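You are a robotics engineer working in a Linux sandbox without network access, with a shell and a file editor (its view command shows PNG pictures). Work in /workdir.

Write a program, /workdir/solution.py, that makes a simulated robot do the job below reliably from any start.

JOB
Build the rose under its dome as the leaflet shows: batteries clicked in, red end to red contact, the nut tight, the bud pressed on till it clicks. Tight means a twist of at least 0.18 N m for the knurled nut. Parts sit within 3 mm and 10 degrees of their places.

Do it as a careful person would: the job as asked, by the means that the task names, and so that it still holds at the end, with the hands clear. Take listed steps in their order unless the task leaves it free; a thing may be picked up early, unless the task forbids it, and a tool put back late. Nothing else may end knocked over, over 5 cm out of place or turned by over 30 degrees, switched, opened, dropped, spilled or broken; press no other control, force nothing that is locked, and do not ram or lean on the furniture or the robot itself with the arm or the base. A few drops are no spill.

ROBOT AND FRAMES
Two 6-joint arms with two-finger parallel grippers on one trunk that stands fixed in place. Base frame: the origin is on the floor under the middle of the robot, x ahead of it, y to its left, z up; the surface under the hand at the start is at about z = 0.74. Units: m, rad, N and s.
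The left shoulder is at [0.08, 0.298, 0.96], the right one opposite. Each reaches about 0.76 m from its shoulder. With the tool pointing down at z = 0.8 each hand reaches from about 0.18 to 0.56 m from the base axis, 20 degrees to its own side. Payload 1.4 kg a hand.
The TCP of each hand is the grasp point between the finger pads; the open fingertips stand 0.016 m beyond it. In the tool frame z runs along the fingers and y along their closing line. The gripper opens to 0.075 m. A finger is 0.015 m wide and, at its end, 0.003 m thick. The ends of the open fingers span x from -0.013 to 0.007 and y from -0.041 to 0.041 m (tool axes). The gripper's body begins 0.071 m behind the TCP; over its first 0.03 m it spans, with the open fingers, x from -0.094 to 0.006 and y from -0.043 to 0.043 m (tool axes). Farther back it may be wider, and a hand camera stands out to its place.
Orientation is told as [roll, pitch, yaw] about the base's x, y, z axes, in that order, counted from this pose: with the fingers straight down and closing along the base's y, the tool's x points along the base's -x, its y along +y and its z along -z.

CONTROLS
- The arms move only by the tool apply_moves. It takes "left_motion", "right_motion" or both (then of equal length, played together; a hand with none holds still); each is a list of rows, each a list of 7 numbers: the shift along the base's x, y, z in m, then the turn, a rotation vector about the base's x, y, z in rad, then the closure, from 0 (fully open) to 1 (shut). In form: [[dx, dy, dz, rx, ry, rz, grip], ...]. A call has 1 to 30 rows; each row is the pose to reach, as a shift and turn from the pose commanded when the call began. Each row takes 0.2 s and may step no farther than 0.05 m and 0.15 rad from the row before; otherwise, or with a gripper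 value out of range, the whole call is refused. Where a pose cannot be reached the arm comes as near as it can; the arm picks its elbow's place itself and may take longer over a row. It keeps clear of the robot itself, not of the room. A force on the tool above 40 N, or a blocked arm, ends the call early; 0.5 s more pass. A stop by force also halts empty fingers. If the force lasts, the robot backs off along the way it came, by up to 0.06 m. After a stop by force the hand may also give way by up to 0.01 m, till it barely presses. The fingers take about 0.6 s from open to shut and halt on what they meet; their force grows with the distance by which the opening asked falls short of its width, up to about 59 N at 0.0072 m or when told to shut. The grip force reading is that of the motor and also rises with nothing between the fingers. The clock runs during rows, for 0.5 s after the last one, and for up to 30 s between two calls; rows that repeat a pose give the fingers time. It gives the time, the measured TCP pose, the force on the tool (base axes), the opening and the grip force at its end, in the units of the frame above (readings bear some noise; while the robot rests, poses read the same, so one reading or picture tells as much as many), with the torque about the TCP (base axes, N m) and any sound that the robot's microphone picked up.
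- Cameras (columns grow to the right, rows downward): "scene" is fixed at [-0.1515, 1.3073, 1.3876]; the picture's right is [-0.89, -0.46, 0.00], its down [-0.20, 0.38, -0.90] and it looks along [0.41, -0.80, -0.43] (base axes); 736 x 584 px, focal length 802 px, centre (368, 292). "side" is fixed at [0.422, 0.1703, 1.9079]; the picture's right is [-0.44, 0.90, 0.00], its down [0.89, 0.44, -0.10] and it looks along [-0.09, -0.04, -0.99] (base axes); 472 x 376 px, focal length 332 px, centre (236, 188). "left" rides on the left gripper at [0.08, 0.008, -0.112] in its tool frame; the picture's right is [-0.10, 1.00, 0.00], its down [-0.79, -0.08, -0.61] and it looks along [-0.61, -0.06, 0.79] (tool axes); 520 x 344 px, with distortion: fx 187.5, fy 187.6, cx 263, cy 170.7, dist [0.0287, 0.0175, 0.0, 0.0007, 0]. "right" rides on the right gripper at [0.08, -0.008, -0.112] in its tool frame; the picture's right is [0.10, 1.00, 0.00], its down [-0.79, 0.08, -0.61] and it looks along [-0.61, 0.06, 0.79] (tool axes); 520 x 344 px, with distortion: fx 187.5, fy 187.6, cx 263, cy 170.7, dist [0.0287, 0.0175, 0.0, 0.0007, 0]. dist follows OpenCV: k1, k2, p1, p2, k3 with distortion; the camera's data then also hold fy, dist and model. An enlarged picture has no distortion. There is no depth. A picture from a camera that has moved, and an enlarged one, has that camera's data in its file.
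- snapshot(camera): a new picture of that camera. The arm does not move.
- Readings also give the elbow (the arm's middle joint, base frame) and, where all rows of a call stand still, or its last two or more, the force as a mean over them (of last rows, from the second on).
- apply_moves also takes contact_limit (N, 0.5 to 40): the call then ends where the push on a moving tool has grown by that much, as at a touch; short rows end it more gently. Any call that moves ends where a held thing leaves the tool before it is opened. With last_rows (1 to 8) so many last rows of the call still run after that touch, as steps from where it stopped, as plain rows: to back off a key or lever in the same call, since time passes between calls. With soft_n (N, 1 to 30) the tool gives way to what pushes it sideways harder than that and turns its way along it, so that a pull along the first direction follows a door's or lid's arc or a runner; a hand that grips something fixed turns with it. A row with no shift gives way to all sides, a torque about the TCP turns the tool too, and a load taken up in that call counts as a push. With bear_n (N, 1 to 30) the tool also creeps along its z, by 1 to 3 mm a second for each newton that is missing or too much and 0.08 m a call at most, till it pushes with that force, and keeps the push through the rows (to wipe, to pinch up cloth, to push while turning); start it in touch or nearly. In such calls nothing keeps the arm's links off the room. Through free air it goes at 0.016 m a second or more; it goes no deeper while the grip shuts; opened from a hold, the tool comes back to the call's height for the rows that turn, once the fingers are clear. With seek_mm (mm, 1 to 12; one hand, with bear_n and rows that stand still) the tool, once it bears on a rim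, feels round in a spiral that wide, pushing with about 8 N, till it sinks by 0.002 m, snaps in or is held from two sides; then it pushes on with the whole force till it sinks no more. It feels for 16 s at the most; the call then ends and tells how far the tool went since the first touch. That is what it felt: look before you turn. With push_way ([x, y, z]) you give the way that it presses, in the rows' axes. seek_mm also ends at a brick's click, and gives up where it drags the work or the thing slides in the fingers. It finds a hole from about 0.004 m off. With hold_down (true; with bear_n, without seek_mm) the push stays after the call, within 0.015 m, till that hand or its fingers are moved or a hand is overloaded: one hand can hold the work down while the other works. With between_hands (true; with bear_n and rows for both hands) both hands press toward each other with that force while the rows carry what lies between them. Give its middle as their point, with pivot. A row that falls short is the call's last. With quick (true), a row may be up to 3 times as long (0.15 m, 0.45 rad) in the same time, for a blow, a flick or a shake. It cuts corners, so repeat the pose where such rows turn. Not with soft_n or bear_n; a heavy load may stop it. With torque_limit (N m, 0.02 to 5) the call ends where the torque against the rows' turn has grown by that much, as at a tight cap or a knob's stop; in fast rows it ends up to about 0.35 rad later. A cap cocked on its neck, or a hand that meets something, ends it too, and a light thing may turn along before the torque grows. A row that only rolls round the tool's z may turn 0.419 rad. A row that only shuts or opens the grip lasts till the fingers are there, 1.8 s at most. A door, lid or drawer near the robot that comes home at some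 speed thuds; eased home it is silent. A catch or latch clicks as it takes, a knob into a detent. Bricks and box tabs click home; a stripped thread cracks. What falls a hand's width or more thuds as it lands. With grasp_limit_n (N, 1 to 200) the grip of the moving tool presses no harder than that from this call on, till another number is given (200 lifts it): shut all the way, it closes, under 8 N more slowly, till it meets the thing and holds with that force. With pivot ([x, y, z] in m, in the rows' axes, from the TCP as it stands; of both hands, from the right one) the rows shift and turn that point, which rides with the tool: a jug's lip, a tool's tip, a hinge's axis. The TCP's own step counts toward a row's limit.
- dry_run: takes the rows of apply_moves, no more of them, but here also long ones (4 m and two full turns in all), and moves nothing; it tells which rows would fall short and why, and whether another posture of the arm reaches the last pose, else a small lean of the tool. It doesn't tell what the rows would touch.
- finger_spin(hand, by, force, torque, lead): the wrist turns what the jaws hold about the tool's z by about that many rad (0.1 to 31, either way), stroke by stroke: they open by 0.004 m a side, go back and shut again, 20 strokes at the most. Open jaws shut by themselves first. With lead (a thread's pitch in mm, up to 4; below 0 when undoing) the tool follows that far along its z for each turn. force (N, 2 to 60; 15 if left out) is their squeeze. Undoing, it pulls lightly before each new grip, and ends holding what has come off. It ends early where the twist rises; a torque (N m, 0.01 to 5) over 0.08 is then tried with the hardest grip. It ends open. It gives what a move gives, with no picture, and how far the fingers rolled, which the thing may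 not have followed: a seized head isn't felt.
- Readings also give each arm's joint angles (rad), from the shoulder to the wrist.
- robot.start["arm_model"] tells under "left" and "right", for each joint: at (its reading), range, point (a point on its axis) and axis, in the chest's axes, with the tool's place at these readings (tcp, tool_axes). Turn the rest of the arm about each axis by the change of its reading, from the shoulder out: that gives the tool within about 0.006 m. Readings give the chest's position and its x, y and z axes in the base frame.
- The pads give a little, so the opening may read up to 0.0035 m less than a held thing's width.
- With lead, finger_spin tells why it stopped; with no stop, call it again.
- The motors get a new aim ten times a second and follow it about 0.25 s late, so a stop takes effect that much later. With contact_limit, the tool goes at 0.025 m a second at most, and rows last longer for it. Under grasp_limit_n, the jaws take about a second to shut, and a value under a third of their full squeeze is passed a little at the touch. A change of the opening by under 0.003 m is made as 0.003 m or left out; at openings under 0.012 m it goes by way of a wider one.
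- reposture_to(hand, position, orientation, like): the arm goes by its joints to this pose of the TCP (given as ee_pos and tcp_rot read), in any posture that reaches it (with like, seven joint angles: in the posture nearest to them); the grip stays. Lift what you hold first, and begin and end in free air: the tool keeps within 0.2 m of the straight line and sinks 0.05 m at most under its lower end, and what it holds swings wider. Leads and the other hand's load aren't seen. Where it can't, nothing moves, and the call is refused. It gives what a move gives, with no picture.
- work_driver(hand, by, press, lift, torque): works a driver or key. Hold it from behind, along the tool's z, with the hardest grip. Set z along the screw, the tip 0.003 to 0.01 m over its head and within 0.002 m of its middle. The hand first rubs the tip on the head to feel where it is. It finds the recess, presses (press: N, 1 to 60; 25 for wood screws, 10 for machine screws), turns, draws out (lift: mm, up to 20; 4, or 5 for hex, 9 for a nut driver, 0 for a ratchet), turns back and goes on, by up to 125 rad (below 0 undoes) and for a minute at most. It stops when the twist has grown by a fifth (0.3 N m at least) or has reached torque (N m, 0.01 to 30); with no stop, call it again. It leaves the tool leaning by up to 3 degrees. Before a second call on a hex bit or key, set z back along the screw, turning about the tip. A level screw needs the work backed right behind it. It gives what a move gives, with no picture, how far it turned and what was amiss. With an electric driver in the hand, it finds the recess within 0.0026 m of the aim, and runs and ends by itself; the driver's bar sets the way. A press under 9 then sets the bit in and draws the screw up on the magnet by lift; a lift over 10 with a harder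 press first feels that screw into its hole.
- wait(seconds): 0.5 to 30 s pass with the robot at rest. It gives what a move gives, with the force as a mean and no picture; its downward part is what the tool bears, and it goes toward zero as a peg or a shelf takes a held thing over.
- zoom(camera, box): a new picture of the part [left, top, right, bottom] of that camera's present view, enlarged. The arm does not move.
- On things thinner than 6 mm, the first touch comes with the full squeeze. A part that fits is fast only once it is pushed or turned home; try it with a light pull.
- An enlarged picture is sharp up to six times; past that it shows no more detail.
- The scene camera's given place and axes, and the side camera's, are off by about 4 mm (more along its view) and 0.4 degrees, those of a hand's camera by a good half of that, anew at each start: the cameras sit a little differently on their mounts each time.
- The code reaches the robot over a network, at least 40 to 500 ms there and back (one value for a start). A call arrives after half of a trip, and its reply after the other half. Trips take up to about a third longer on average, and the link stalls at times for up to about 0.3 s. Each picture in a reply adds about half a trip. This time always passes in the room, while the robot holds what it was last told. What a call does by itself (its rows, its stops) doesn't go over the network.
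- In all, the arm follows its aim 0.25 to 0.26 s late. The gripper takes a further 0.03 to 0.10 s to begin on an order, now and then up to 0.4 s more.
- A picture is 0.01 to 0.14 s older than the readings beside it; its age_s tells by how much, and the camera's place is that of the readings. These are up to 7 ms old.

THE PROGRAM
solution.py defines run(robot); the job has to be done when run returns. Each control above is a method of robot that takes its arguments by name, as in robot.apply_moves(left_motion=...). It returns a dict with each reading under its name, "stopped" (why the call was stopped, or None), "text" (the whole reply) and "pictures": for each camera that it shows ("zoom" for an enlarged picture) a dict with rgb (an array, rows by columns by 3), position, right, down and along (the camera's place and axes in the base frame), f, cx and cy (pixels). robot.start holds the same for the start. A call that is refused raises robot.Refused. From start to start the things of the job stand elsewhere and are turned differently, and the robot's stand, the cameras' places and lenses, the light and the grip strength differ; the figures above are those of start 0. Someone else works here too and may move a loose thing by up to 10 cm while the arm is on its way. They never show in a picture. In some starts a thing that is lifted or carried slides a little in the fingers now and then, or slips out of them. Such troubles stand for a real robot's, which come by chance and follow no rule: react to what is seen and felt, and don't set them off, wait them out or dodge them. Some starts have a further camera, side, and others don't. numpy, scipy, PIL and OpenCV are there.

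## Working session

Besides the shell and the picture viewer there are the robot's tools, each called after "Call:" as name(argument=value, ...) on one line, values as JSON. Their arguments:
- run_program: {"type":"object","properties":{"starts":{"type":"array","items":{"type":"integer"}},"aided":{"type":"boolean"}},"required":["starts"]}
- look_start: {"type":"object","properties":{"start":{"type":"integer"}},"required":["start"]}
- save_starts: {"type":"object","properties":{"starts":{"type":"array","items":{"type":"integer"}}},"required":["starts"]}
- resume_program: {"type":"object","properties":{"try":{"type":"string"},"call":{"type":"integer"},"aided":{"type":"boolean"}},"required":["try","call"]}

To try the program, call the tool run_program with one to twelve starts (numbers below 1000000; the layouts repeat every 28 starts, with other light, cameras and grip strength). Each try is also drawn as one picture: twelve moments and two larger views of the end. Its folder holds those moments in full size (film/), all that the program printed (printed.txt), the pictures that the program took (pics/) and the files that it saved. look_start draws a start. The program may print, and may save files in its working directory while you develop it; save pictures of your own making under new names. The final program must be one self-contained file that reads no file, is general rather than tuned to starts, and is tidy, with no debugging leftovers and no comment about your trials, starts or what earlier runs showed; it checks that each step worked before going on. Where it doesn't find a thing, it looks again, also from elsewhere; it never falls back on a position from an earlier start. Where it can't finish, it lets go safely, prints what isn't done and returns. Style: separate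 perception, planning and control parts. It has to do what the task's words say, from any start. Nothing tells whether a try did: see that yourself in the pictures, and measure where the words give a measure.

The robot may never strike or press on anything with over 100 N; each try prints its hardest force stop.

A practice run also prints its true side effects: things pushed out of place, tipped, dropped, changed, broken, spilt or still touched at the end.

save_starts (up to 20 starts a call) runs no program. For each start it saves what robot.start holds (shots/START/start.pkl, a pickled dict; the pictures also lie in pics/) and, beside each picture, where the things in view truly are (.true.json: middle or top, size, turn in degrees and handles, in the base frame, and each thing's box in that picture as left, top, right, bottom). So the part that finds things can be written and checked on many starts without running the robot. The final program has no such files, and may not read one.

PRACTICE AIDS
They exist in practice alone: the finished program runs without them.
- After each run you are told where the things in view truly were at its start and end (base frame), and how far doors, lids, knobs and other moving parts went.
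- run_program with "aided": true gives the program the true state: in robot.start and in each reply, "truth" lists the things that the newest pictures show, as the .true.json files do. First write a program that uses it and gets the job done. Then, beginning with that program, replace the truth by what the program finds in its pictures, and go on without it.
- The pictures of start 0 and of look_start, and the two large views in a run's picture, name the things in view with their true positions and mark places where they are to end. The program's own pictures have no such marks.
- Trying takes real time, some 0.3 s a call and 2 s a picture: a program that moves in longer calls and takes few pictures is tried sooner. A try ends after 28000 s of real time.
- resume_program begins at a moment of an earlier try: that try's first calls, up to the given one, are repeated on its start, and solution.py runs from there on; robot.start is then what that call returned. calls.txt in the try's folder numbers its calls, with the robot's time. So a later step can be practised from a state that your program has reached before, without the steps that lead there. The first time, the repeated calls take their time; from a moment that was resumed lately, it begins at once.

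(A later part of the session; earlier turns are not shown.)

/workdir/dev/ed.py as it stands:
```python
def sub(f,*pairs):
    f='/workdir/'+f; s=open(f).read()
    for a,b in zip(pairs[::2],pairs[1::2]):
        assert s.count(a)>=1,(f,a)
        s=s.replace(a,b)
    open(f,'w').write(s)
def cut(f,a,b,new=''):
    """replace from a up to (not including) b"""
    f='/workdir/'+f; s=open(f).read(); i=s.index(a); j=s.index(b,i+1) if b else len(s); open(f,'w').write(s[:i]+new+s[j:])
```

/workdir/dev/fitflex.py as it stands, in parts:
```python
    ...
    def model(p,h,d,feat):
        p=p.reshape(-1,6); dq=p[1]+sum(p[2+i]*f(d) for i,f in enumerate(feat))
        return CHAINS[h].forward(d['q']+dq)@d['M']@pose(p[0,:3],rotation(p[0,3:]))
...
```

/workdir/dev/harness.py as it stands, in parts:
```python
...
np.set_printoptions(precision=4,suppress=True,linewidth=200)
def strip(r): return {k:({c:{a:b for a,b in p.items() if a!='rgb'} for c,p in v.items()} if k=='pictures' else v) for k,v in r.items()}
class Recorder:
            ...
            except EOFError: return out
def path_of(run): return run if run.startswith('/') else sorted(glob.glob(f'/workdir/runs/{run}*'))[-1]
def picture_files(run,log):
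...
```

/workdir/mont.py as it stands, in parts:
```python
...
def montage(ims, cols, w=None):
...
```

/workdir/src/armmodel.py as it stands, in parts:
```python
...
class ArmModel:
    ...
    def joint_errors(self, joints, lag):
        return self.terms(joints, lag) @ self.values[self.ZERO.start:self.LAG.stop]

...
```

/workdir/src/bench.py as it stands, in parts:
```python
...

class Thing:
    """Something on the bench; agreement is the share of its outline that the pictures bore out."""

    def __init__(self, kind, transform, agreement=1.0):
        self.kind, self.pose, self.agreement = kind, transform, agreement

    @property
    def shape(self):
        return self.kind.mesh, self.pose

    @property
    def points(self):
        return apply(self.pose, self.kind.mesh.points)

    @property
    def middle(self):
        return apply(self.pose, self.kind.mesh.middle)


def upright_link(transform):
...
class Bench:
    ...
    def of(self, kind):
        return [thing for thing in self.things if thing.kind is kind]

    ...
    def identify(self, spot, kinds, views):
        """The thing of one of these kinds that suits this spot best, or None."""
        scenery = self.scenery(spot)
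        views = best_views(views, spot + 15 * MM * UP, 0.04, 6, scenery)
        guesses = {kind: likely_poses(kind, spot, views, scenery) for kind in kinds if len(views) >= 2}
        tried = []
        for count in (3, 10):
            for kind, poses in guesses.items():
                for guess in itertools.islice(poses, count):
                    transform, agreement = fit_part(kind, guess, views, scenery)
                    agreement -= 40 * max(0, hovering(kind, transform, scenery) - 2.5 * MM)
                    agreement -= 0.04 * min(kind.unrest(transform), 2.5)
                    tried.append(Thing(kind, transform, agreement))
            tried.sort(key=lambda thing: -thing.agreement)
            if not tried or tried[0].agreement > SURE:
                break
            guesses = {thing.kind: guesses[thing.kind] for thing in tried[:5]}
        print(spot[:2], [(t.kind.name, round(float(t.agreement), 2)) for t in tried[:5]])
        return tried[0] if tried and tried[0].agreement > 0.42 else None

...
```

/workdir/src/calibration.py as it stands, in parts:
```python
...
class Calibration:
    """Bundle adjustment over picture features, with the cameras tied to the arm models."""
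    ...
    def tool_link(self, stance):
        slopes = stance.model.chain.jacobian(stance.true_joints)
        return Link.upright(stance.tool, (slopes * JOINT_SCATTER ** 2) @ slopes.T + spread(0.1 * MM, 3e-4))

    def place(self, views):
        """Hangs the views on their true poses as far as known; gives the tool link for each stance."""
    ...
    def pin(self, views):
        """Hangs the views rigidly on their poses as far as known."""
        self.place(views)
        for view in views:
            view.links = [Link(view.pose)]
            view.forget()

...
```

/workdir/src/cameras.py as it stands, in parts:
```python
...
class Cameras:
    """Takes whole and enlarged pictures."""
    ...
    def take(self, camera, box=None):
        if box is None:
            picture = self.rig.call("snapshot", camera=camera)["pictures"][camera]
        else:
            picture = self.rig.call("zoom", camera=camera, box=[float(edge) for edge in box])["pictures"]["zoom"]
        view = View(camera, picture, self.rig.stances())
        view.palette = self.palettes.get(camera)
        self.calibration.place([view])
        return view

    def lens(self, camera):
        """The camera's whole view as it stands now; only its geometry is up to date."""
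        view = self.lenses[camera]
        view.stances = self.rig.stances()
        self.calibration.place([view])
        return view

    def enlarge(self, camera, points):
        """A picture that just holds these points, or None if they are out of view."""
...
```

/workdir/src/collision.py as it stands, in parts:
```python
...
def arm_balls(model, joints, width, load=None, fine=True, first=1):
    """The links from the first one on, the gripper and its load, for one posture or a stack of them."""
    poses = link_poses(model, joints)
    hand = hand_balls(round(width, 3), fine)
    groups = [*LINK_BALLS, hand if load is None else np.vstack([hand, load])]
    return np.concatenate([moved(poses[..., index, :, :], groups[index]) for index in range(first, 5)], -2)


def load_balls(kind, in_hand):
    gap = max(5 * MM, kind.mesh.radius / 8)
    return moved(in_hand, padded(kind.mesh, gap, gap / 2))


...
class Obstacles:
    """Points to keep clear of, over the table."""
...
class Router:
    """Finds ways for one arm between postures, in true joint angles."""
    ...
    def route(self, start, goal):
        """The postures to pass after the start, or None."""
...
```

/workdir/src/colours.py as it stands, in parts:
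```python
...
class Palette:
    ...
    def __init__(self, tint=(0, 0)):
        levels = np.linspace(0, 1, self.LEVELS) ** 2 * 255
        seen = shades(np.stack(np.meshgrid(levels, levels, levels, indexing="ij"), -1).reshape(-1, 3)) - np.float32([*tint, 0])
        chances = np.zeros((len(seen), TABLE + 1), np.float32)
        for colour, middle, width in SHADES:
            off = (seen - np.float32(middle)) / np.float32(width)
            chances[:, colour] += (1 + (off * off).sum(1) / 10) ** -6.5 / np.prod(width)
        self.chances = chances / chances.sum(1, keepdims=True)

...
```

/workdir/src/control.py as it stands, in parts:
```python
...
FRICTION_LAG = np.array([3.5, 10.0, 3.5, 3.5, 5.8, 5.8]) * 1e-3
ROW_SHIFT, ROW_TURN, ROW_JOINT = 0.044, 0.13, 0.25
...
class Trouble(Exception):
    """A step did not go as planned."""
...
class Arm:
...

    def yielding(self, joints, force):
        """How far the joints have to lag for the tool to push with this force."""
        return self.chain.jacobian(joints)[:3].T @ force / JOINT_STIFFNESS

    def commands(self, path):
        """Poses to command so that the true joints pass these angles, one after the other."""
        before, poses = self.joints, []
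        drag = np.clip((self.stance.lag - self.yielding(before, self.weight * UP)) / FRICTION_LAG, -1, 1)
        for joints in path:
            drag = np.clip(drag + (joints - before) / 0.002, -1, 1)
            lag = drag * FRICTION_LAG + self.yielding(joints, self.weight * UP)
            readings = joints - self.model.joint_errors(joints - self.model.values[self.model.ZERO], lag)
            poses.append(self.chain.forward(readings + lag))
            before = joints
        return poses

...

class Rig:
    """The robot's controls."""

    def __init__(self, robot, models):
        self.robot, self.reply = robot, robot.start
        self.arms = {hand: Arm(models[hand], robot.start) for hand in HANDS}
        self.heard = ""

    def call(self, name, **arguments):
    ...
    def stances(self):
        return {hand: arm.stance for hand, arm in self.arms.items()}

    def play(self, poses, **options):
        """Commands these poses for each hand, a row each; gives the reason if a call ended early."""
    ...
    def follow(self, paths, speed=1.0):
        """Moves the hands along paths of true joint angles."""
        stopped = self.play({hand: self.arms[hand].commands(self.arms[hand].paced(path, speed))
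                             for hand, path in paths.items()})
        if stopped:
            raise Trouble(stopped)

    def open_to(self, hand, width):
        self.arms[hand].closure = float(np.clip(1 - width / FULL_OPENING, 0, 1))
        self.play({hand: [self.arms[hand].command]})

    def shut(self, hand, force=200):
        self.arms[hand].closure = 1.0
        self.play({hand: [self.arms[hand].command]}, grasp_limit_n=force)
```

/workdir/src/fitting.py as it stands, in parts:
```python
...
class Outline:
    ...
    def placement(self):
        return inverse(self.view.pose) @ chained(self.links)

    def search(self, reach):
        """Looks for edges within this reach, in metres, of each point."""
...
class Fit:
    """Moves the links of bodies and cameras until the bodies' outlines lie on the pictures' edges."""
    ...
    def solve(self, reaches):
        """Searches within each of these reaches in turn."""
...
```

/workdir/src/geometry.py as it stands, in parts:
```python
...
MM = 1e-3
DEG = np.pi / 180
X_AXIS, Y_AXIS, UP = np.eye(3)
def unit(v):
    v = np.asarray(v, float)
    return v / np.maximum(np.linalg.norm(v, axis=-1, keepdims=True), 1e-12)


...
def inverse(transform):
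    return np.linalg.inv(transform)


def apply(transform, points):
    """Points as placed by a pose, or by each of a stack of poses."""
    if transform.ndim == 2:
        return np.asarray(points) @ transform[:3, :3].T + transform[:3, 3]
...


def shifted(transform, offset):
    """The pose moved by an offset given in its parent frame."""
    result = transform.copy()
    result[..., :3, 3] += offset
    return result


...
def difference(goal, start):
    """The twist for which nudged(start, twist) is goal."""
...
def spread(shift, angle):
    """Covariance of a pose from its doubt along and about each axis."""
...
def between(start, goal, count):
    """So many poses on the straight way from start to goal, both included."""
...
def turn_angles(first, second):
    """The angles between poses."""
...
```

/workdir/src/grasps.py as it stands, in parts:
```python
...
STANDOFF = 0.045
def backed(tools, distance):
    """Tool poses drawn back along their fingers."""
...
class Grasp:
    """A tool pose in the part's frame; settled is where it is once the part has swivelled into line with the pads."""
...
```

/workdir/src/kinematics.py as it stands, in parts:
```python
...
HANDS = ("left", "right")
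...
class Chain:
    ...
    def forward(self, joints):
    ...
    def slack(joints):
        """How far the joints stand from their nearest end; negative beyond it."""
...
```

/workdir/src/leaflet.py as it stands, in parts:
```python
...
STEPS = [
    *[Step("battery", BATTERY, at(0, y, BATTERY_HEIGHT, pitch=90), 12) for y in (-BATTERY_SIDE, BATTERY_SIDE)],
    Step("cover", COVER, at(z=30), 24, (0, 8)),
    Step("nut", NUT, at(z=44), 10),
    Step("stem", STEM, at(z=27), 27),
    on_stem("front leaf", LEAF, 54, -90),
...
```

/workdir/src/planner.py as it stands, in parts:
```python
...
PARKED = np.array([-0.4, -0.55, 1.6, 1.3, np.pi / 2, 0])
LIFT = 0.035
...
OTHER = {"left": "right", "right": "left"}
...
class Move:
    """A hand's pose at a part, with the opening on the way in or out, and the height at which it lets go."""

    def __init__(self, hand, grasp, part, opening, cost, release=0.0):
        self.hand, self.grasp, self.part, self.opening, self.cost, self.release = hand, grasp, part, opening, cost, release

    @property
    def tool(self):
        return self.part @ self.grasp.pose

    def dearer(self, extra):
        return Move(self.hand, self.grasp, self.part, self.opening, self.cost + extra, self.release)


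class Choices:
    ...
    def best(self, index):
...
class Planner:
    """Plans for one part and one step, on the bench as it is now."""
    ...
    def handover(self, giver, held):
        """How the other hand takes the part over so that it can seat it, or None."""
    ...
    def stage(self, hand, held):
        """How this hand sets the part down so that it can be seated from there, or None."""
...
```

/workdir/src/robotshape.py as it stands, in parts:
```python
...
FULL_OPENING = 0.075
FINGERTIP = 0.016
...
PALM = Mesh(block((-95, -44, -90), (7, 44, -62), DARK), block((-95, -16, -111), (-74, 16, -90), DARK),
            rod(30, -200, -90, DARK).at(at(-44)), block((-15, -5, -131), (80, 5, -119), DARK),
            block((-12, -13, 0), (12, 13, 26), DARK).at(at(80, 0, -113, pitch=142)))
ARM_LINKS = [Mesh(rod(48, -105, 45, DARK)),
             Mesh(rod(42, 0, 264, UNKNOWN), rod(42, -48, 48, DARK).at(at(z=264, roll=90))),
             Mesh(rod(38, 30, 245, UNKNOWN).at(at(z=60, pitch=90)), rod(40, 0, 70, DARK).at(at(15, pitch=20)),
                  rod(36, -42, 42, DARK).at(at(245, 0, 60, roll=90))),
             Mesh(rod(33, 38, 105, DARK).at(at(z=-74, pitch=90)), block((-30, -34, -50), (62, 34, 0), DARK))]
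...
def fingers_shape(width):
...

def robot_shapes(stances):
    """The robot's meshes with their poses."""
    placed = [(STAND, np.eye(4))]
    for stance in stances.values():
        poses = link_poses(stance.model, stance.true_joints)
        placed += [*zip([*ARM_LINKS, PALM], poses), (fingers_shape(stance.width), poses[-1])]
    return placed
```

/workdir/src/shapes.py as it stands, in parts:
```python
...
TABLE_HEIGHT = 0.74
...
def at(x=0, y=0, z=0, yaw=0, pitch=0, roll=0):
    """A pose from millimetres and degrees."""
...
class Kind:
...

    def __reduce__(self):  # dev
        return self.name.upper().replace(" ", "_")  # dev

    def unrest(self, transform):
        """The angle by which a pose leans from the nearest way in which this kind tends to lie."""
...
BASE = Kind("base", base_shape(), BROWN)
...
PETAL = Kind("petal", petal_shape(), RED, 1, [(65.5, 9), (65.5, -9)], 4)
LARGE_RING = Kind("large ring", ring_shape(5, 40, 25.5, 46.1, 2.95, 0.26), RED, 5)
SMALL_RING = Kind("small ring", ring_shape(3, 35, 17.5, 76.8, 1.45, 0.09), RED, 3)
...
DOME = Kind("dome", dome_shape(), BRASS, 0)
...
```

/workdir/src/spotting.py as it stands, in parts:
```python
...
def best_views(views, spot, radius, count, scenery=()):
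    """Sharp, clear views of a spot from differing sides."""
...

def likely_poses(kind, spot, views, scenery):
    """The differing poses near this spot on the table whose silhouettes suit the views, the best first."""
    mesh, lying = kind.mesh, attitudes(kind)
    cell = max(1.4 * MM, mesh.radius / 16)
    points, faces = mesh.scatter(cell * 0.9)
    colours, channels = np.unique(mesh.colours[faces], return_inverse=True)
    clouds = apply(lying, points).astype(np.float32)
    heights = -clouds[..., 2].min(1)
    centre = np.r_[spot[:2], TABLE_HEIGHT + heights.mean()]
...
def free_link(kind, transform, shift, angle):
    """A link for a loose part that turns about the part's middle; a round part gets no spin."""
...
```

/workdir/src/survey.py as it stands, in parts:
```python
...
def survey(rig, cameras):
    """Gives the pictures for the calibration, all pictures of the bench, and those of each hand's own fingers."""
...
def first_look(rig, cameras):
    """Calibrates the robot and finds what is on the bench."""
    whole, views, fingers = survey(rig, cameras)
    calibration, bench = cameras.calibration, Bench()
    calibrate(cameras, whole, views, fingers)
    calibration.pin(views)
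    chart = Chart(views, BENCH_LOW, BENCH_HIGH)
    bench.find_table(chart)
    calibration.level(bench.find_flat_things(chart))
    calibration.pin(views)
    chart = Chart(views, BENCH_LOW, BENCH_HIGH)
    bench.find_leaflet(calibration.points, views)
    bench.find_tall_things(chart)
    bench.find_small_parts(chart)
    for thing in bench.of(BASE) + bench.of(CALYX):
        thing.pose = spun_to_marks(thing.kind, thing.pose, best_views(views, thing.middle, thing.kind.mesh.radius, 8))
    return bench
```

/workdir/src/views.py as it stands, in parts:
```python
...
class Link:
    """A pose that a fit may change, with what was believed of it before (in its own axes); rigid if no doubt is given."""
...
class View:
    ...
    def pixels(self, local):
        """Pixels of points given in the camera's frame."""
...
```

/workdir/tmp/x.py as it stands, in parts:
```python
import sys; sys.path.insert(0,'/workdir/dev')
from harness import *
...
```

```bash
cd /workdir/dev; export OMP_NUM_THREADS=1; python - <<'E'
from ed import *
sub('src/shapes.py','''    def __reduce__(self):  # dev
        return self.name.upper().replace(" ", "_")  # dev

''','')
cut('src/bench.py','class Thing:','    @property\n    def shape','''class Thing:
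    """Something on the bench, in a hand or on another thing; agreement is how well pictures bore its outline out."""

    def __init__(self, kind, transform, agreement=1.0):
        self.kind, self.holder, self.local, self.agreement = kind, None, transform, agreement

    @property
    def pose(self):
        return self.local if self.holder is None else self.holder.pose @ self.local

    @pose.setter
    def pose(self, transform):
        self.local = transform if self.holder is None else inverse(self.holder.pose) @ transform

    def put_on(self, holder, transform):
        self.holder = holder
        self.pose = transform

''')
sub('src/bench.py',"                    tried.append(Thing(kind, transform, agreement))","                    tried.append(Thing(kind, grounded(kind, transform), agreement))")
sub('src/spotting.py','''def likely_poses(''','''def grounded(kind, transform):
    """The pose raised out of the table if it sinks in."""
    return shifted(transform, UP * max(0, TABLE_HEIGHT - apply(transform, kind.mesh.points)[:, 2].min()))


def likely_poses(''')
sub('src/robotshape.py',"def robot_shapes(stances):","def robot_shapes(stances, fingers=True):",
"placed += [*zip([*ARM_LINKS, PALM], poses), (fingers_shape(stance.width), poses[-1])]","placed += [*zip([*ARM_LINKS, PALM], poses), *[(fingers_shape(stance.width), poses[-1])] * fingers]")
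sub('src/calibration.py',"+ spread(0.1 * MM, 3e-4))","+ spread(1.2 * MM, 3e-3))")
sub('src/survey.py',"    return bench\n","    calibration.views = calibration.features = calibration.links = []\n    return bench\n")
cut('src/control.py','    @property\n    def tool(self):\n        return self.stance.tool','    @property\n    def joints','''    @property
    def pose(self):
        return self.stance.tool

''')
cut('src/control.py','    def commands(','class Rig','''    def commands(self, path, pushes=None):
        """Poses to command so that the true joints pass these angles in turn, with the tool pushing so."""
        before, poses = self.joints, []
        drag = np.clip((self.stance.lag - self.yielding(before, self.weight * UP)) / FRICTION_LAG, -1, 1)
        for joints, push in zip(path, np.zeros((len(path), 3)) if pushes is None else pushes):
            drag = np.clip(drag + (joints - before) / 0.002, -1, 1)
            lag = drag * FRICTION_LAG + self.yielding(joints, push + self.weight * UP)
            readings = joints - self.model.joint_errors(joints - self.model.values[self.model.ZERO], lag)
            poses.append(self.chain.forward(readings + lag))
            before = joints
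        return poses

    def paced(self, path, speed):
        """The joint angles for each row along a path from where the arm stands; speed 1 is the fastest."""
        corners = np.vstack([self.joints, path])
        parts = np.ceil(abs(np.diff(corners, axis=0)).max(1) / 0.03 + 1e-9).astype(int)
        dense = np.vstack([np.linspace(a, b, n, endpoint=False) for a, b, n in zip(corners, corners[1:], parts)]
                          + [corners[-1]])
        tools = self.chain.forward(dense)
        steps = np.max([np.linalg.norm(np.diff(tools[:, :3, 3], axis=0), axis=1) / ROW_SHIFT,
                        turn_angles(tools[1:], tools[:-1]) / ROW_TURN,
                        abs(np.diff(dense, axis=0)).max(1) / ROW_JOINT], 0)
        way = np.r_[0, np.cumsum(steps + 1e-9)] / speed
        shares = np.r_[0.5, np.ones(max(0, int(np.ceil(way[-1] - 1.5)))), 0.65, 0.3, 0.1]
        marks = np.cumsum(shares) / shares.sum() * way[-1]
        return np.column_stack([np.interp(marks, way, angles) for angles in dense.T])

    def line(self, tools):
        """The joint angles on straight lines from where the tool is through these poses."""
        corners = [self.pose, *tools]
        path = self.model.solve(np.vstack([between(a, b, 9)[1:] for a, b in zip(corners, corners[1:])]))
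        if self.model.slack(path).min() < -0.01:
            raise Trouble(f"the {self.hand} arm cannot reach there")
        return path


''')
sub('src/control.py','''    def open_to(self, hand, width):
        self.arms[hand].closure = float(np.clip(1 - width / FULL_OPENING, 0, 1))
''','''    def glide(self, hand, *tools, speed=0.3):
        """Moves the tool in straight lines through these poses."""
        self.follow({hand: self.arms[hand].line(tools)}, speed)

    def trim(self, hand, goal, point, within):
        """Corrects the tool until this point in its frame lies where it would at the goal."""
        arm, aim = self.arms[hand], goal
        for _ in range(3):
            miss = apply(goal, point) - apply(arm.pose, point)
            if np.linalg.norm(miss * (1, 1, 0.5)) < within:
                return
            self.glide(hand, aim)
            aim = shifted(aim, 0.6 * (apply(goal, point) - apply(arm.pose, point)))

    def press(self, hand, goal, force):
        """Goes to a pose, pushes there with this force and eases off; gives the tool's pose at the height of the push."""
        arm = self.arms[hand]
        joints, rows = arm.line([goal])[-1], int(np.linalg.norm(force) / 4) + 2
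        ramp = np.r_[np.linspace(0, 1, rows + 1)[1:], 1][:, None] * force
        self.play({hand: arm.commands(np.r_[np.linspace(arm.joints, joints, rows + 1)[1:], [joints]], ramp)})
        pressed = arm.pose
        self.play({hand: arm.commands([arm.joints] * (rows // 2), np.linspace(force, 0 * force, rows // 2 + 1)[1:])})
        return pressed

    def open_to(self, hand, width):
        self.arms[hand].opening(width)
''','''    def yielding(''','''    def opening(self, width):
        """Sets the opening for the rows to come."""
        self.closure = float(np.clip(1 - width / FULL_OPENING, 0, 1))

    def yielding(''')
sub('dev/harness.py',"def strip(r)","""import copyreg,shapes,colours
copyreg.pickle(shapes.Kind,lambda k:k.name.upper().replace(' ','_'))
copyreg.pickle(colours.Palette,lambda p:(colours.Palette,(p.tint,)))
def strip(r)""")
sub('src/colours.py',"        levels = np.linspace","        self.tint = tint\n        levels = np.linspace")
E
cat > ../src/sight.py <<'E'
import numpy as np
from geometry import *
from kinematics import *
from shapes import *
from robotshape import *
from fitting import *
from spotting import *
from bench import *

# ----------------------------------------------------------------------------
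# Close looks: parts, what they go into and the hands, all fitted to the same pictures.
# ----------------------------------------------------------------------------
WIDE = (5 * MM, 2.5 * MM, 1.3 * MM, 0.8 * MM)
NARROW = (2 * MM, 1.2 * MM, 0.8 * MM)
STANDING = spread([2 * MM, 2 * MM, 0.3 * MM], [3e-3, 3e-3, 2 * DEG])
SEATED = spread([0.25 * MM, 0.25 * MM, 1 * MM], [0.8 * DEG, 0.8 * DEG, 2.5 * DEG])


def loose(kind, shift=4 * MM, angle=8 * DEG):
    return free_link(kind, np.eye(4), shift, angle).covariance


def box(centre, radius):
    return centre + radius * np.vstack([np.eye(3), -np.eye(3)])


class Look:
    """The outcome of a fit; nothing changes until it is adopted."""

    def __init__(self, fit, links, tools):
        self.fit, self.links, self.tools = fit, links, tools

    def agreement(self, thing):
        share, count = self.fit.agreement(self.links[thing])
        return share * min(1, count / 25)

    def adopt(self):
        for thing, link in self.links.items():
            thing.local = link.pose
        return self

    def correction(self, arm):
        """What turns a pose among the things into the pose that this arm has to be sent to."""
        return arm.pose @ inverse(self.tools[arm.stance].pose)


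class Sight:
    def __init__(self, rig, cameras, bench):
        self.rig, self.cameras, self.bench = rig, cameras, bench

    def pictures(self, hands, points):
        """Enlarged pictures of these points from these hands, and from the fixed camera that sees them best."""
        middle = points.mean(0)
        lenses = [self.cameras.lens(name) for name in self.cameras.fixed]
        fixed = [lens.camera for lens in best_views(lenses, middle, 0.02, 1)]
        views = [self.cameras.enlarge(camera, points) for camera in [*hands, *fixed]]
        return [view for view in views if view]

    def examine(self, views, doubts, reaches=WIDE, guesses=None):
        """Fits these things, each within its doubt of where it is on its holder, or of a guess at that."""
        tools = self.cameras.calibration.place(views)
        links = {thing: Link((guesses or {}).get(thing, thing.local), doubt) for thing, doubt in doubts.items()}

        def chain(holder, view):
            if holder is None:
                return []
            if not isinstance(holder, Thing):
                return [tools[view.stances[holder.hand]]]
            return chain(holder.holder, view) + [links.get(holder) or Link(holder.local)]

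        middle = np.mean([thing.middle for thing in doubts], 0)
        sightings = [(view, thing.kind.mesh, chain(thing, view)) for view in views for thing in doubts]
        sightings += [(view, fingers_shape(stance.width), [tools[stance]]) for view in views for stance in view.stances.values()
                      if np.linalg.norm(stance.tool[:3, 3] - middle) < 0.25]
        scenery = {view: self.bench.scenery(middle, *doubts) + robot_shapes(view.stances, False) for view in views}
        return Look(Fit(sightings, scenery.get).solve(reaches), links, tools)

    def best_of(self, views, doubts, thing, guesses):
        """The best fit from several guesses at one thing's pose on its holder; a sure one ends the search."""
        looks = []
        for guess in guesses:
            looks.append(self.examine(views, doubts, WIDE, {thing: guess}))
            if looks[-1].agreement(thing) > 0.75:
                break
        return max(looks, key=lambda look: look.agreement(thing))
E
cat > ../src/skills.py <<'E'
import numpy as np
from geometry import *
from kinematics import *
from shapes import *
from control import *
from collision import *
from grasps import *
from planner import *
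from sight import *
from leaflet import *

# ----------------------------------------------------------------------------
# Picking up, handing over, setting down and putting in.
# ----------------------------------------------------------------------------
GRIP_FORCES = {LARGE_RING: 20, SMALL_RING: 20, PETAL: 40}
PECKS = [(0, 0), (0, 0), (1, 0), (-1, 0), (0, 1), (0, -1), (1, 1), (-1, -1), (1, -1), (-1, 1)]


def note(*words):  # dev
    pass  # dev


class Hands:
    """What the two hands do with one part at a time."""

    def __init__(self, rig, sight, bench):
        self.rig, self.sight, self.bench, self.arms = rig, sight, bench, rig.arms
        self.grasp = None

    def load(self, hand):
        return next((thing for thing in self.bench.things if thing.holder is self.arms[hand]), None)

    def travel(self, hand, joints, opening=None):
        """Moves a hand to a posture, clear of everything."""
        arm, other, load = self.arms[hand], self.arms[OTHER[hand]], self.load(hand)
        if abs(joints - arm.joints).max() < 0.06:
            return
        obstacles = Obstacles.of([thing.shape for thing in self.bench.things if thing is not load],
                                 arm_balls(other.model, other.joints, other.width, fine=False, first=0)[:, :3])
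        width = max(arm.width, opening or 0)
        path = Router(arm.model, obstacles, width, load and load_balls(load.kind, load.local)).route(arm.joints, joints)
        if path is None:
            raise Trouble(f"no clear way for the {hand} arm")
        if opening is not None:
            arm.opening(opening)
        self.rig.follow({hand: path}, 0.6 if load and load.kind is DOME else 1.0)

    def reach(self, hand, tool, opening=None):
        self.travel(hand, self.arms[hand].model.solve(tool), opening)

    def park(self, hand):
        self.travel(hand, PARKED)

    def held(self, thing):
        """The grasp by which a part is now held."""
        return Grasp(thing.kind, inverse(thing.local), self.grasp.width, places=self.grasp.places, passes=self.grasp.passes)

    def take(self, hand, thing, grasp):
        """Shuts the fingers on a part; tells whether they found it."""
        arm = self.arms[hand]
        self.rig.shut(hand, GRIP_FORCES.get(thing.kind, 200))
        note("shut", arm.width, self.rig.reply[hand + "_grip_force"])  # dev
        return -5 * MM < arm.width - grasp.width < 5 * MM

    def check_hold(self, thing, hands=()):
        """Finds how the part sits in the fingers."""
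        views = self.sight.pictures([thing.holder.hand, *hands], thing.points)
        turned = [thing.local @ pose(thing.kind.mesh.middle) @ at(**{axis: angle}) @ pose(-thing.kind.mesh.middle)
                  for axis in ("pitch", "roll", "yaw") for angle in (20, -20)]
        look = self.sight.best_of(views, {thing: loose(thing.kind, 3 * MM)}, thing, [thing.local] + turned)
        note("hold", look, thing)  # dev
        if look.agreement(thing) < 0.35:
            raise Trouble(f"the {thing.kind.name} is not in the fingers")
        look.adopt()

    def pick(self, thing, move):
        hand, arm, kind = move.hand, self.arms[move.hand], thing.kind
        spin = inverse(thing.pose) @ move.part
        self.park(OTHER[hand])
        self.reach(hand, backed(move.tool, STANDOFF), move.opening)
        views = self.sight.pictures([hand], box(thing.middle, kind.mesh.radius + 8 * MM))
        look = self.sight.examine(views, {thing: loose(kind, 2 * MM, 5 * DEG)})
        note("before pick", look, thing)  # dev
        if look.agreement(thing) < 0.45:
            raise Trouble(f"the {kind.name} is not where it was")
        look.adopt()
        goal = look.correction(arm) @ thing.pose @ spin @ move.grasp.pose
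        self.rig.glide(hand, backed(goal, 0.02), goal)
        self.rig.trim(hand, goal, FINGERTIP * UP, 1.3 * MM)
        note("at grasp", difference(arm.pose, goal))  # dev
        if not self.take(hand, thing, move.grasp):
            self.rig.open_to(hand, move.opening)
            self.rig.glide(hand, backed(goal, STANDOFF))
            raise Trouble(f"the fingers missed the {kind.name}")
        self.grasp = move.grasp
        thing.put_on(arm, arm.pose @ inverse(move.grasp.settled))
        self.rig.glide(hand, *self.lifts(arm, thing))
        self.check_hold(thing)

    def lifts(self, arm, thing):
        """The poses by which a part is lifted clear; it is drawn in if the arm is at full stretch."""
        first = shifted(arm.pose, LIFT / 2 * UP)
        inward = unit((arm.chain.foot - first[:3, 3]) * (1, 1, 0))
        tops = np.array([shifted(first, LIFT / 2 * (UP + inward * share)) for share in (0, 0.5, 1, 2)])
        return [first, *tops[arm.model.slack(arm.model.solve(tops)) > 0.02][:1]]

    def let_go(self, hand, opening):
        arm = self.arms[hand]
        arm.weight = 0.0
        self.rig.open_to(hand, opening)
        self.rig.glide(hand, backed(arm.pose, 0.03))

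    def hand_over(self, thing, move):
        giver, taker = thing.holder, self.arms[move.hand]
        self.reach(giver.hand, move.part @ inverse(thing.local))
        self.reach(taker.hand, backed(thing.pose @ move.grasp.pose, STANDOFF), move.opening)
        look = self.sight.examine(self.sight.pictures(HANDS, box(thing.middle, thing.kind.mesh.radius + 8 * MM)),
                                  {thing: loose(thing.kind, 1.5 * MM, 4 * DEG)})
        note("before handover", look, thing)  # dev
        if look.agreement(thing) < 0.4:
            raise Trouble(f"the {thing.kind.name} is not in the fingers")
        look.adopt()
        goal = look.correction(taker) @ inverse(look.correction(giver)) @ thing.pose @ move.grasp.pose
        self.rig.glide(taker.hand, backed(goal, 0.02), goal)
        self.rig.trim(taker.hand, goal, FINGERTIP * UP, 1.3 * MM)
        note("at handover", difference(taker.pose, goal))  # dev
        if not self.take(taker.hand, thing, move.grasp):
            self.let_go(taker.hand, move.opening)
            raise Trouble(f"the {taker.hand} hand missed the {thing.kind.name}")
        opening, self.grasp = self.grasp.width + 12 * MM, move.grasp
        thing.put_on(taker, taker.pose @ inverse(move.grasp.settled))
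        self.let_go(giver.hand, opening)
        self.check_hold(thing, [giver.hand])

    def set_down(self, thing, move):
        arm = thing.holder
        goal = move.part @ inverse(thing.local)
        self.park(OTHER[arm.hand])
        self.reach(arm.hand, shifted(goal, LIFT * UP))
        self.rig.glide(arm.hand, shifted(goal, -1.5 * MM * UP))
        thing.put_on(None, move.part)
        self.let_go(arm.hand, move.opening)

    def doubts_of(self, target):
        """The doubts about a built-in part and all that carries it."""
        return {target: STANDING} if target.holder is None else {**self.doubts_of(target.holder), target: SEATED}

    def aim(self, thing, step, target, seat, reaches):
        """Looks at the held part over its seat, which is given in the target's frame; gives the tool's pose at the seat."""
        arm = thing.holder
        mouth = apply(shifted(target.pose @ seat, step.mouth * UP), thing.kind.mesh.points)
        mouth = mouth[mouth[:, 2] < mouth[:, 2].min() + 0.03]
        views = self.sight.pictures([arm.hand], np.vstack([mouth, box(mouth.mean(0), 0.035), box(arm.pose[:3, 3], 0.01)]))
        doubts = {**self.doubts_of(target), thing: loose(thing.kind, 1.5 * MM, 3 * DEG)}
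        look = self.sight.examine(views, doubts, reaches)
        note("aim", look, thing, target)  # dev
        if look.agreement(thing) < 0.3:
            raise Trouble(f"the {thing.kind.name} is not in the fingers")
        look.adopt()
        return look.correction(arm) @ target.pose @ seat @ inverse(thing.local)

    def put_in(self, thing, step, target, move):
        """Brings a held part over its seat and lowers it until it is in the mouth."""
        arm, hand = thing.holder, thing.holder.hand
        seat = inverse(target.pose) @ move.part
        self.park(OTHER[hand])
        self.reach(hand, shifted(move.tool, step.entry * UP))
        self.rig.glide(hand, shifted(move.tool, (step.mouth + 8 * MM) * UP))
        for attempt, peck in enumerate(PECKS):
            for _ in range(3):
                goal = shifted(self.aim(thing, step, target, seat, NARROW if attempt else WIDE), np.r_[peck, 0] * MM)
                points = apply(goal @ thing.local, thing.kind.mesh.points)
                tip = apply(inverse(goal), points[points[:, 2] < points[:, 2].min() + MM].mean(0))
                off = np.linalg.norm((apply(goal, tip) - apply(arm.pose, tip))[:2])
                over = shifted(goal, (step.mouth + 3 * MM) * UP)
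                self.rig.glide(hand, over)
                self.rig.trim(hand, over, tip, 0.6 * MM)
                note("over", off, apply(arm.pose, tip) - apply(over, tip))  # dev
                if off < 2.5 * MM:
                    break
            depth = min(8 * MM, step.mouth)
            self.rig.glide(hand, shifted(goal, (step.mouth - depth) * UP), speed=0.06)
            lift = (apply(arm.pose, tip) - apply(goal, tip))[2]
            note("lowered", apply(arm.pose, tip) - apply(goal, tip), step.mouth)  # dev
            if lift < step.mouth - depth + 4 * MM:
                return goal, tip
            self.rig.glide(hand, shifted(goal, (step.mouth + 5 * MM) * UP))
        raise Trouble(f"the {step.name} does not go in")
E
cat > devjob.py <<'E'
"""dev: notes with overlays, checkpoints"""
from draw import *
import skills
from skills import *
from calibration import *
from cameras import *
from survey import *
STATE={'rig':None,'n':0,'dir':'.'}
os.makedirs('looks',exist_ok=True) if os.getcwd().startswith('/workdir/runs') else None
def fmt(x):
    if isinstance(x,np.ndarray): return str((x*1e3).round(1))
    if isinstance(x,(float,np.floating)): return '%.1f'%(x*1e3) if abs(x)<.3 else '%.1f'%x
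    return str(x)
def show(look,title):
    ims=[]
    for v in {s[0]:0 for s in look.fit.sightings}:
        out=[o for o in look.fit.outlines if o.view is v]; k=480/v.size[0]
        im=cv2.resize(v.rgb[:,:,::-1],None,fx=k,fy=k,interpolation=cv2.INTER_AREA); im=(255*(im/255.)**0.7).astype(np.uint8)
        for o in out:
            for p,m in zip(v.pixels(apply(o.placement(),o.points))[::2],o.matched[::2]): cv2.circle(im,tuple(np.round(((p+.5)*k-.5)*8).astype(int)),5,(255,255,0) if m>.5 else (255,0,255),-1,cv2.LINE_AA,3)
        im=np.ascontiguousarray(im[::-1,::-1] if v.camera in HANDS else im[30:-30]); cv2.putText(im,title,(3,14),0,.45,(0,0,0),3); cv2.putText(im,title,(3,14),0,.45,(255,255,255),1); ims.append(im)
    for i,im in enumerate(ims): cv2.imwrite(f"{STATE['dir']}/looks/{STATE['rig'].robot.n:04d}_{STATE['n']:03d}_{i}.jpg",im)
    STATE['n']+=1
def note(*words):
    rig=STATE['rig']; out=[]; look=None
    for w in words:
        if isinstance(w,Look): look=w
        elif isinstance(w,Thing) and look: L=look.links[w]; out.append(f'{w.kind.name} {look.agreement(w):.2f} d{fmt(difference(inverse(L.expected)@L.pose,np.eye(4)))}')
        else: out.append(fmt(w))
    if look: show(look,f'{rig.robot.n} '+' '.join(o.split(' d[')[0] for o in out))
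    line=f"[{rig.robot.n} {rig.reply['t']:.0f}s] "+' '.join(out)
    with open(STATE['dir']+'/notes.txt','a') as f: f.write(' '.join(line.split())+'\n')
skills.note=note
def save(obj,rig,name):
    robot=rig.robot; rig.robot=None; pickle.dump(obj,open(f'ck_{robot.n:04d}_{name}.pkl','wb')); rig.robot=robot
def restore(run,call): return pickle.load(open(glob.glob(f'{path_of(run)}/ck_{call:04d}_*')[0],'rb'))
def begin(robot):
    robot=Recorder(robot); cal=Calibration(); rig=Rig(robot,cal.arms); cams=Cameras(rig,cal); STATE['rig']=rig
    import bench as B; B.print=lambda *a:None
    b=first_look(rig,cams); H=Hands(rig,Sight(rig,cams,b),b); save(H,rig,'start'); return H
def resume(robot,run,call):
    H=restore(run,call); H.rig.robot=Recorder(robot,call); STATE['rig']=H.rig; return H
E
cat > looks.py <<'E'
"""looks.py RUN first last [cols]"""
from draw import *
r=path_of(sys.argv[1]); a,b=int(sys.argv[2]),int(sys.argv[3]); F=[f for f in sorted(glob.glob(r+'/looks/*.jpg')) if a<=int(os.path.basename(f)[:4])<=b]
print(len(F)); cv2.imwrite('/workdir/tmp/a.jpg',montage(F[:24],int(sys.argv[4]) if len(sys.argv)>4 else 4,None),[1,85])
E
python - <<'E'
from ed import *
sub('src/cameras.py',"        self.calibration.place([view])\n        return view\n\n    def enlarge","        self.calibration.pin([view])\n        return view\n\n    def enlarge")
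E
cat > ../solution.py <<'E'
import sys; sys.path.insert(0,'/workdir/dev')
from devjob import *
def fetch(H,step):
    b=H.bench; models={h:a.model for h,a in H.arms.items()}
    plans=[(pl.pick(pl.thing.pose),pl) for pl in [Planner(models,b,t,step) for t in b.of(step.kind) if t.holder is None]]
    m,pl=min([p for p in plans if p[0]],key=lambda p:p[0].cost); th=pl.thing; note('plan',step.name,m.hand,round(m.cost,1),np.arccos(-m.tool[2,2])/DEG+1)
    while True:
        if th.holder is None: H.pick(th,m)
        hand=th.holder.hand; p=pl.seat(hand,H.held(th))
        if p: return th,p
        h=pl.handover(hand,H.held(th))
        if h: H.hand_over(th,h); continue
        H.set_down(th,pl.stage(hand,H.held(th))); m=pl.pick(th.pose)
def run(robot):
    H=begin(robot); base=H.bench.of(BASE)[0]; rig=H.rig
    step=STEPS[1]; th,p=fetch(H,step); save(H,rig,'held'); hand=p.hand
    PECKS[:]=PECKS[:1]
    try: goal,tip=H.put_in(th,step,base,p)
    except Trouble as e: note(str(e)); return
    for F in (5,10,15,20,25,30):
        rig.heard=''; at_=rig.press(hand,goal,-F*UP); note('press',F,apply(at_,tip)-apply(goal,tip),apply(H.arms[hand].pose,tip)-apply(goal,tip),'click' in rig.heard)
    print(rig.reply['text'])
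    H.aim(th,step,base,inverse(base.pose)@p.part,NARROW); th.put_on(base,p.part); H.let_go(hand,p.opening)
E
echo ok
```

```text
ok
```

Call:
run_program(starts=[2,8])

```text
start 2: the program crashed; ended at 5 s after 5 calls; force stops 0; side effects: none; picture: runs/013_start2/film.png
truly, at the start (base frame, m): dome base middle [0.461, -0.224, 0.767], turned -85.0 degrees; battery cover middle [0.395, -0.491, 0.747], turned 11.0 degrees; rose stem middle [0.488, -0.065, 0.799], turned -90.0 degrees; rose leaf middle [0.295, 0.12, 0.75], turned -45.0 degrees; rose leaf middle [0.327, -0.245, 0.745], turned -153.0 degrees; rose leaf middle [0.297, -0.142, 0.745], turned -113.0 degrees; rose calyx middle [0.358, -0.035, 0.761], turned 80.0 degrees; outer petal middle [0.445, 0.133, 0.751], turned 3.0 degrees; outer petal middle [0.538, -0.116, 0.744], turned 6.0 degrees; outer petal middle [0.62, 0.167, 0.744], turned 25.0 degrees; outer petal middle [0.468, 0.267, 0.744], turned -143.0 degrees; large petal ring middle [0.662, 0.05, 0.76], turned -166.0 degrees; small petal ring middle [0.274, 0.204, 0.757], turned -85.0 degrees; clear dome middle [0.58, -0.509, 0.831], turned 139.0 degrees; battery middle [0.607, -0.21, 0.747], turned 106.0 degrees; battery middle [0.508, -0.344, 0.747], turned -39.0 degrees
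truly, at the end (base frame, m): dome base middle [0.461, -0.224, 0.767], turned -85.0 degrees; battery cover middle [0.395, -0.491, 0.747], turned 11.0 degrees; rose stem middle [0.488, -0.065, 0.799], turned -90.0 degrees; rose leaf middle [0.295, 0.12, 0.75], turned -45.0 degrees; rose leaf middle [0.327, -0.245, 0.745], turned -153.0 degrees; rose leaf middle [0.297, -0.142, 0.745], turned -113.0 degrees; rose calyx middle [0.358, -0.035, 0.761], turned 80.0 degrees; outer petal middle [0.445, 0.133, 0.751], turned 3.0 degrees; outer petal middle [0.538, -0.116, 0.744], turned 6.0 degrees; outer petal middle [0.62, 0.167, 0.744], turned 25.0 degrees; outer petal middle [0.468, 0.267, 0.744], turned -143.0 degrees; large petal ring middle [0.662, 0.05, 0.76], turned -166.0 degrees; small petal ring middle [0.274, 0.204, 0.757], turned -85.0 degrees; clear dome middle [0.58, -0.509, 0.831], turned 139.0 degrees; battery middle [0.607, -0.21, 0.747], turned 106.0 degrees; battery middle [0.508, -0.344, 0.747], turned -39.0 degrees
Traceback (most recent call last):
  File "solution.py", line 15, in run
    H=begin(robot); base=H.bench.of(BASE)[0]; rig=H.rig
  File "/workdir/dev/devjob.py", line 40, in begin
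    b=first_look(rig,cams); H=Hands(rig,Sight(rig,cams,b),b); save(H,rig,'start'); return H
  File "/workdir/src/survey.py", line 55, in first_look
    whole, views, fingers = survey(rig, cameras)
                            ~~~~~~^^^^^^^^^^^^^^
  File "/workdir/src/survey.py", line 32, in survey
    fingers[hand] = [whole[-1], cameras.enlarge(hand, apply(rig.arms[hand].tool, [[0, 0, 0.03], [0, 0, -0.065]]))]
                                                            ^^^^^^^^^^^^^^^^^^^
AttributeError: 'Arm' object has no attribute 'tool'

start 8: the program crashed; ended at 4 s after 5 calls; force stops 0; side effects: none; picture: runs/013_start8/film.png
truly, at the start (base frame, m): dome base middle [0.475, -0.146, 0.767], turned -87.0 degrees; battery cover middle [0.392, -0.504, 0.747], turned -97.0 degrees; rose stem middle [0.488, -0.017, 0.799], turned -93.0 degrees; rose leaf middle [0.543, 0.296, 0.745], turned 110.0 degrees; rose leaf middle [0.263, 0.037, 0.749], turned -139.0 degrees; rose leaf middle [0.303, -0.143, 0.745], turned 171.0 degrees; rose calyx middle [0.409, 0.051, 0.761], turned -95.0 degrees; outer petal middle [0.447, 0.158, 0.744], turned -93.0 degrees; outer petal middle [0.373, 0.274, 0.744], turned 100.0 degrees; outer petal middle [0.579, -0.229, 0.744], turned 66.0 degrees; outer petal middle [0.603, 0.015, 0.744], turned -87.0 degrees; large petal ring middle [0.668, 0.203, 0.76], turned 8.0 degrees; small petal ring middle [0.661, 0.112, 0.757], turned -118.0 degrees; clear dome middle [0.586, -0.419, 0.831], turned 178.0 degrees; battery middle [0.548, -0.29, 0.747], turned -65.0 degrees; battery middle [0.311, -0.217, 0.747], turned 44.0 degrees
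truly, at the end (base frame, m): dome base middle [0.475, -0.146, 0.767], turned -87.0 degrees; battery cover middle [0.392, -0.504, 0.747], turned -97.0 degrees; rose stem middle [0.488, -0.017, 0.799], turned -93.0 degrees; rose leaf middle [0.543, 0.296, 0.745], turned 110.0 degrees; rose leaf middle [0.263, 0.037, 0.749], turned -139.0 degrees; rose leaf middle [0.303, -0.143, 0.745], turned 171.0 degrees; rose calyx middle [0.409, 0.051, 0.761], turned -95.0 degrees; outer petal middle [0.447, 0.158, 0.744], turned -93.0 degrees; outer petal middle [0.373, 0.274, 0.744], turned 100.0 degrees; outer petal middle [0.579, -0.229, 0.744], turned 66.0 degrees; outer petal middle [0.603, 0.015, 0.744], turned -87.0 degrees; large petal ring middle [0.668, 0.203, 0.76], turned 8.0 degrees; small petal ring middle [0.661, 0.112, 0.757], turned -118.0 degrees; clear dome middle [0.586, -0.419, 0.831], turned 178.0 degrees; battery middle [0.548, -0.29, 0.747], turned -65.0 degrees; battery middle [0.311, -0.217, 0.747], turned 44.0 degrees
Traceback (most recent call last):
  File "solution.py", line 15, in run
    H=begin(robot); base=H.bench.of(BASE)[0]; rig=H.rig
  File "/workdir/dev/devjob.py", line 40, in begin
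    b=first_look(rig,cams); H=Hands(rig,Sight(rig,cams,b),b); save(H,rig,'start'); return H
  File "/workdir/src/survey.py", line 55, in first_look
    whole, views, fingers = survey(rig, cameras)
                            ~~~~~~^^^^^^^^^^^^^^
  File "/workdir/src/survey.py", line 32, in survey
    fingers[hand] = [whole[-1], cameras.enlarge(hand, apply(rig.arms[hand].tool, [[0, 0, 0.03], [0, 0, -0.065]]))]
                                                            ^^^^^^^^^^^^^^^^^^^
AttributeError: 'Arm' object has no attribute 'tool'
```

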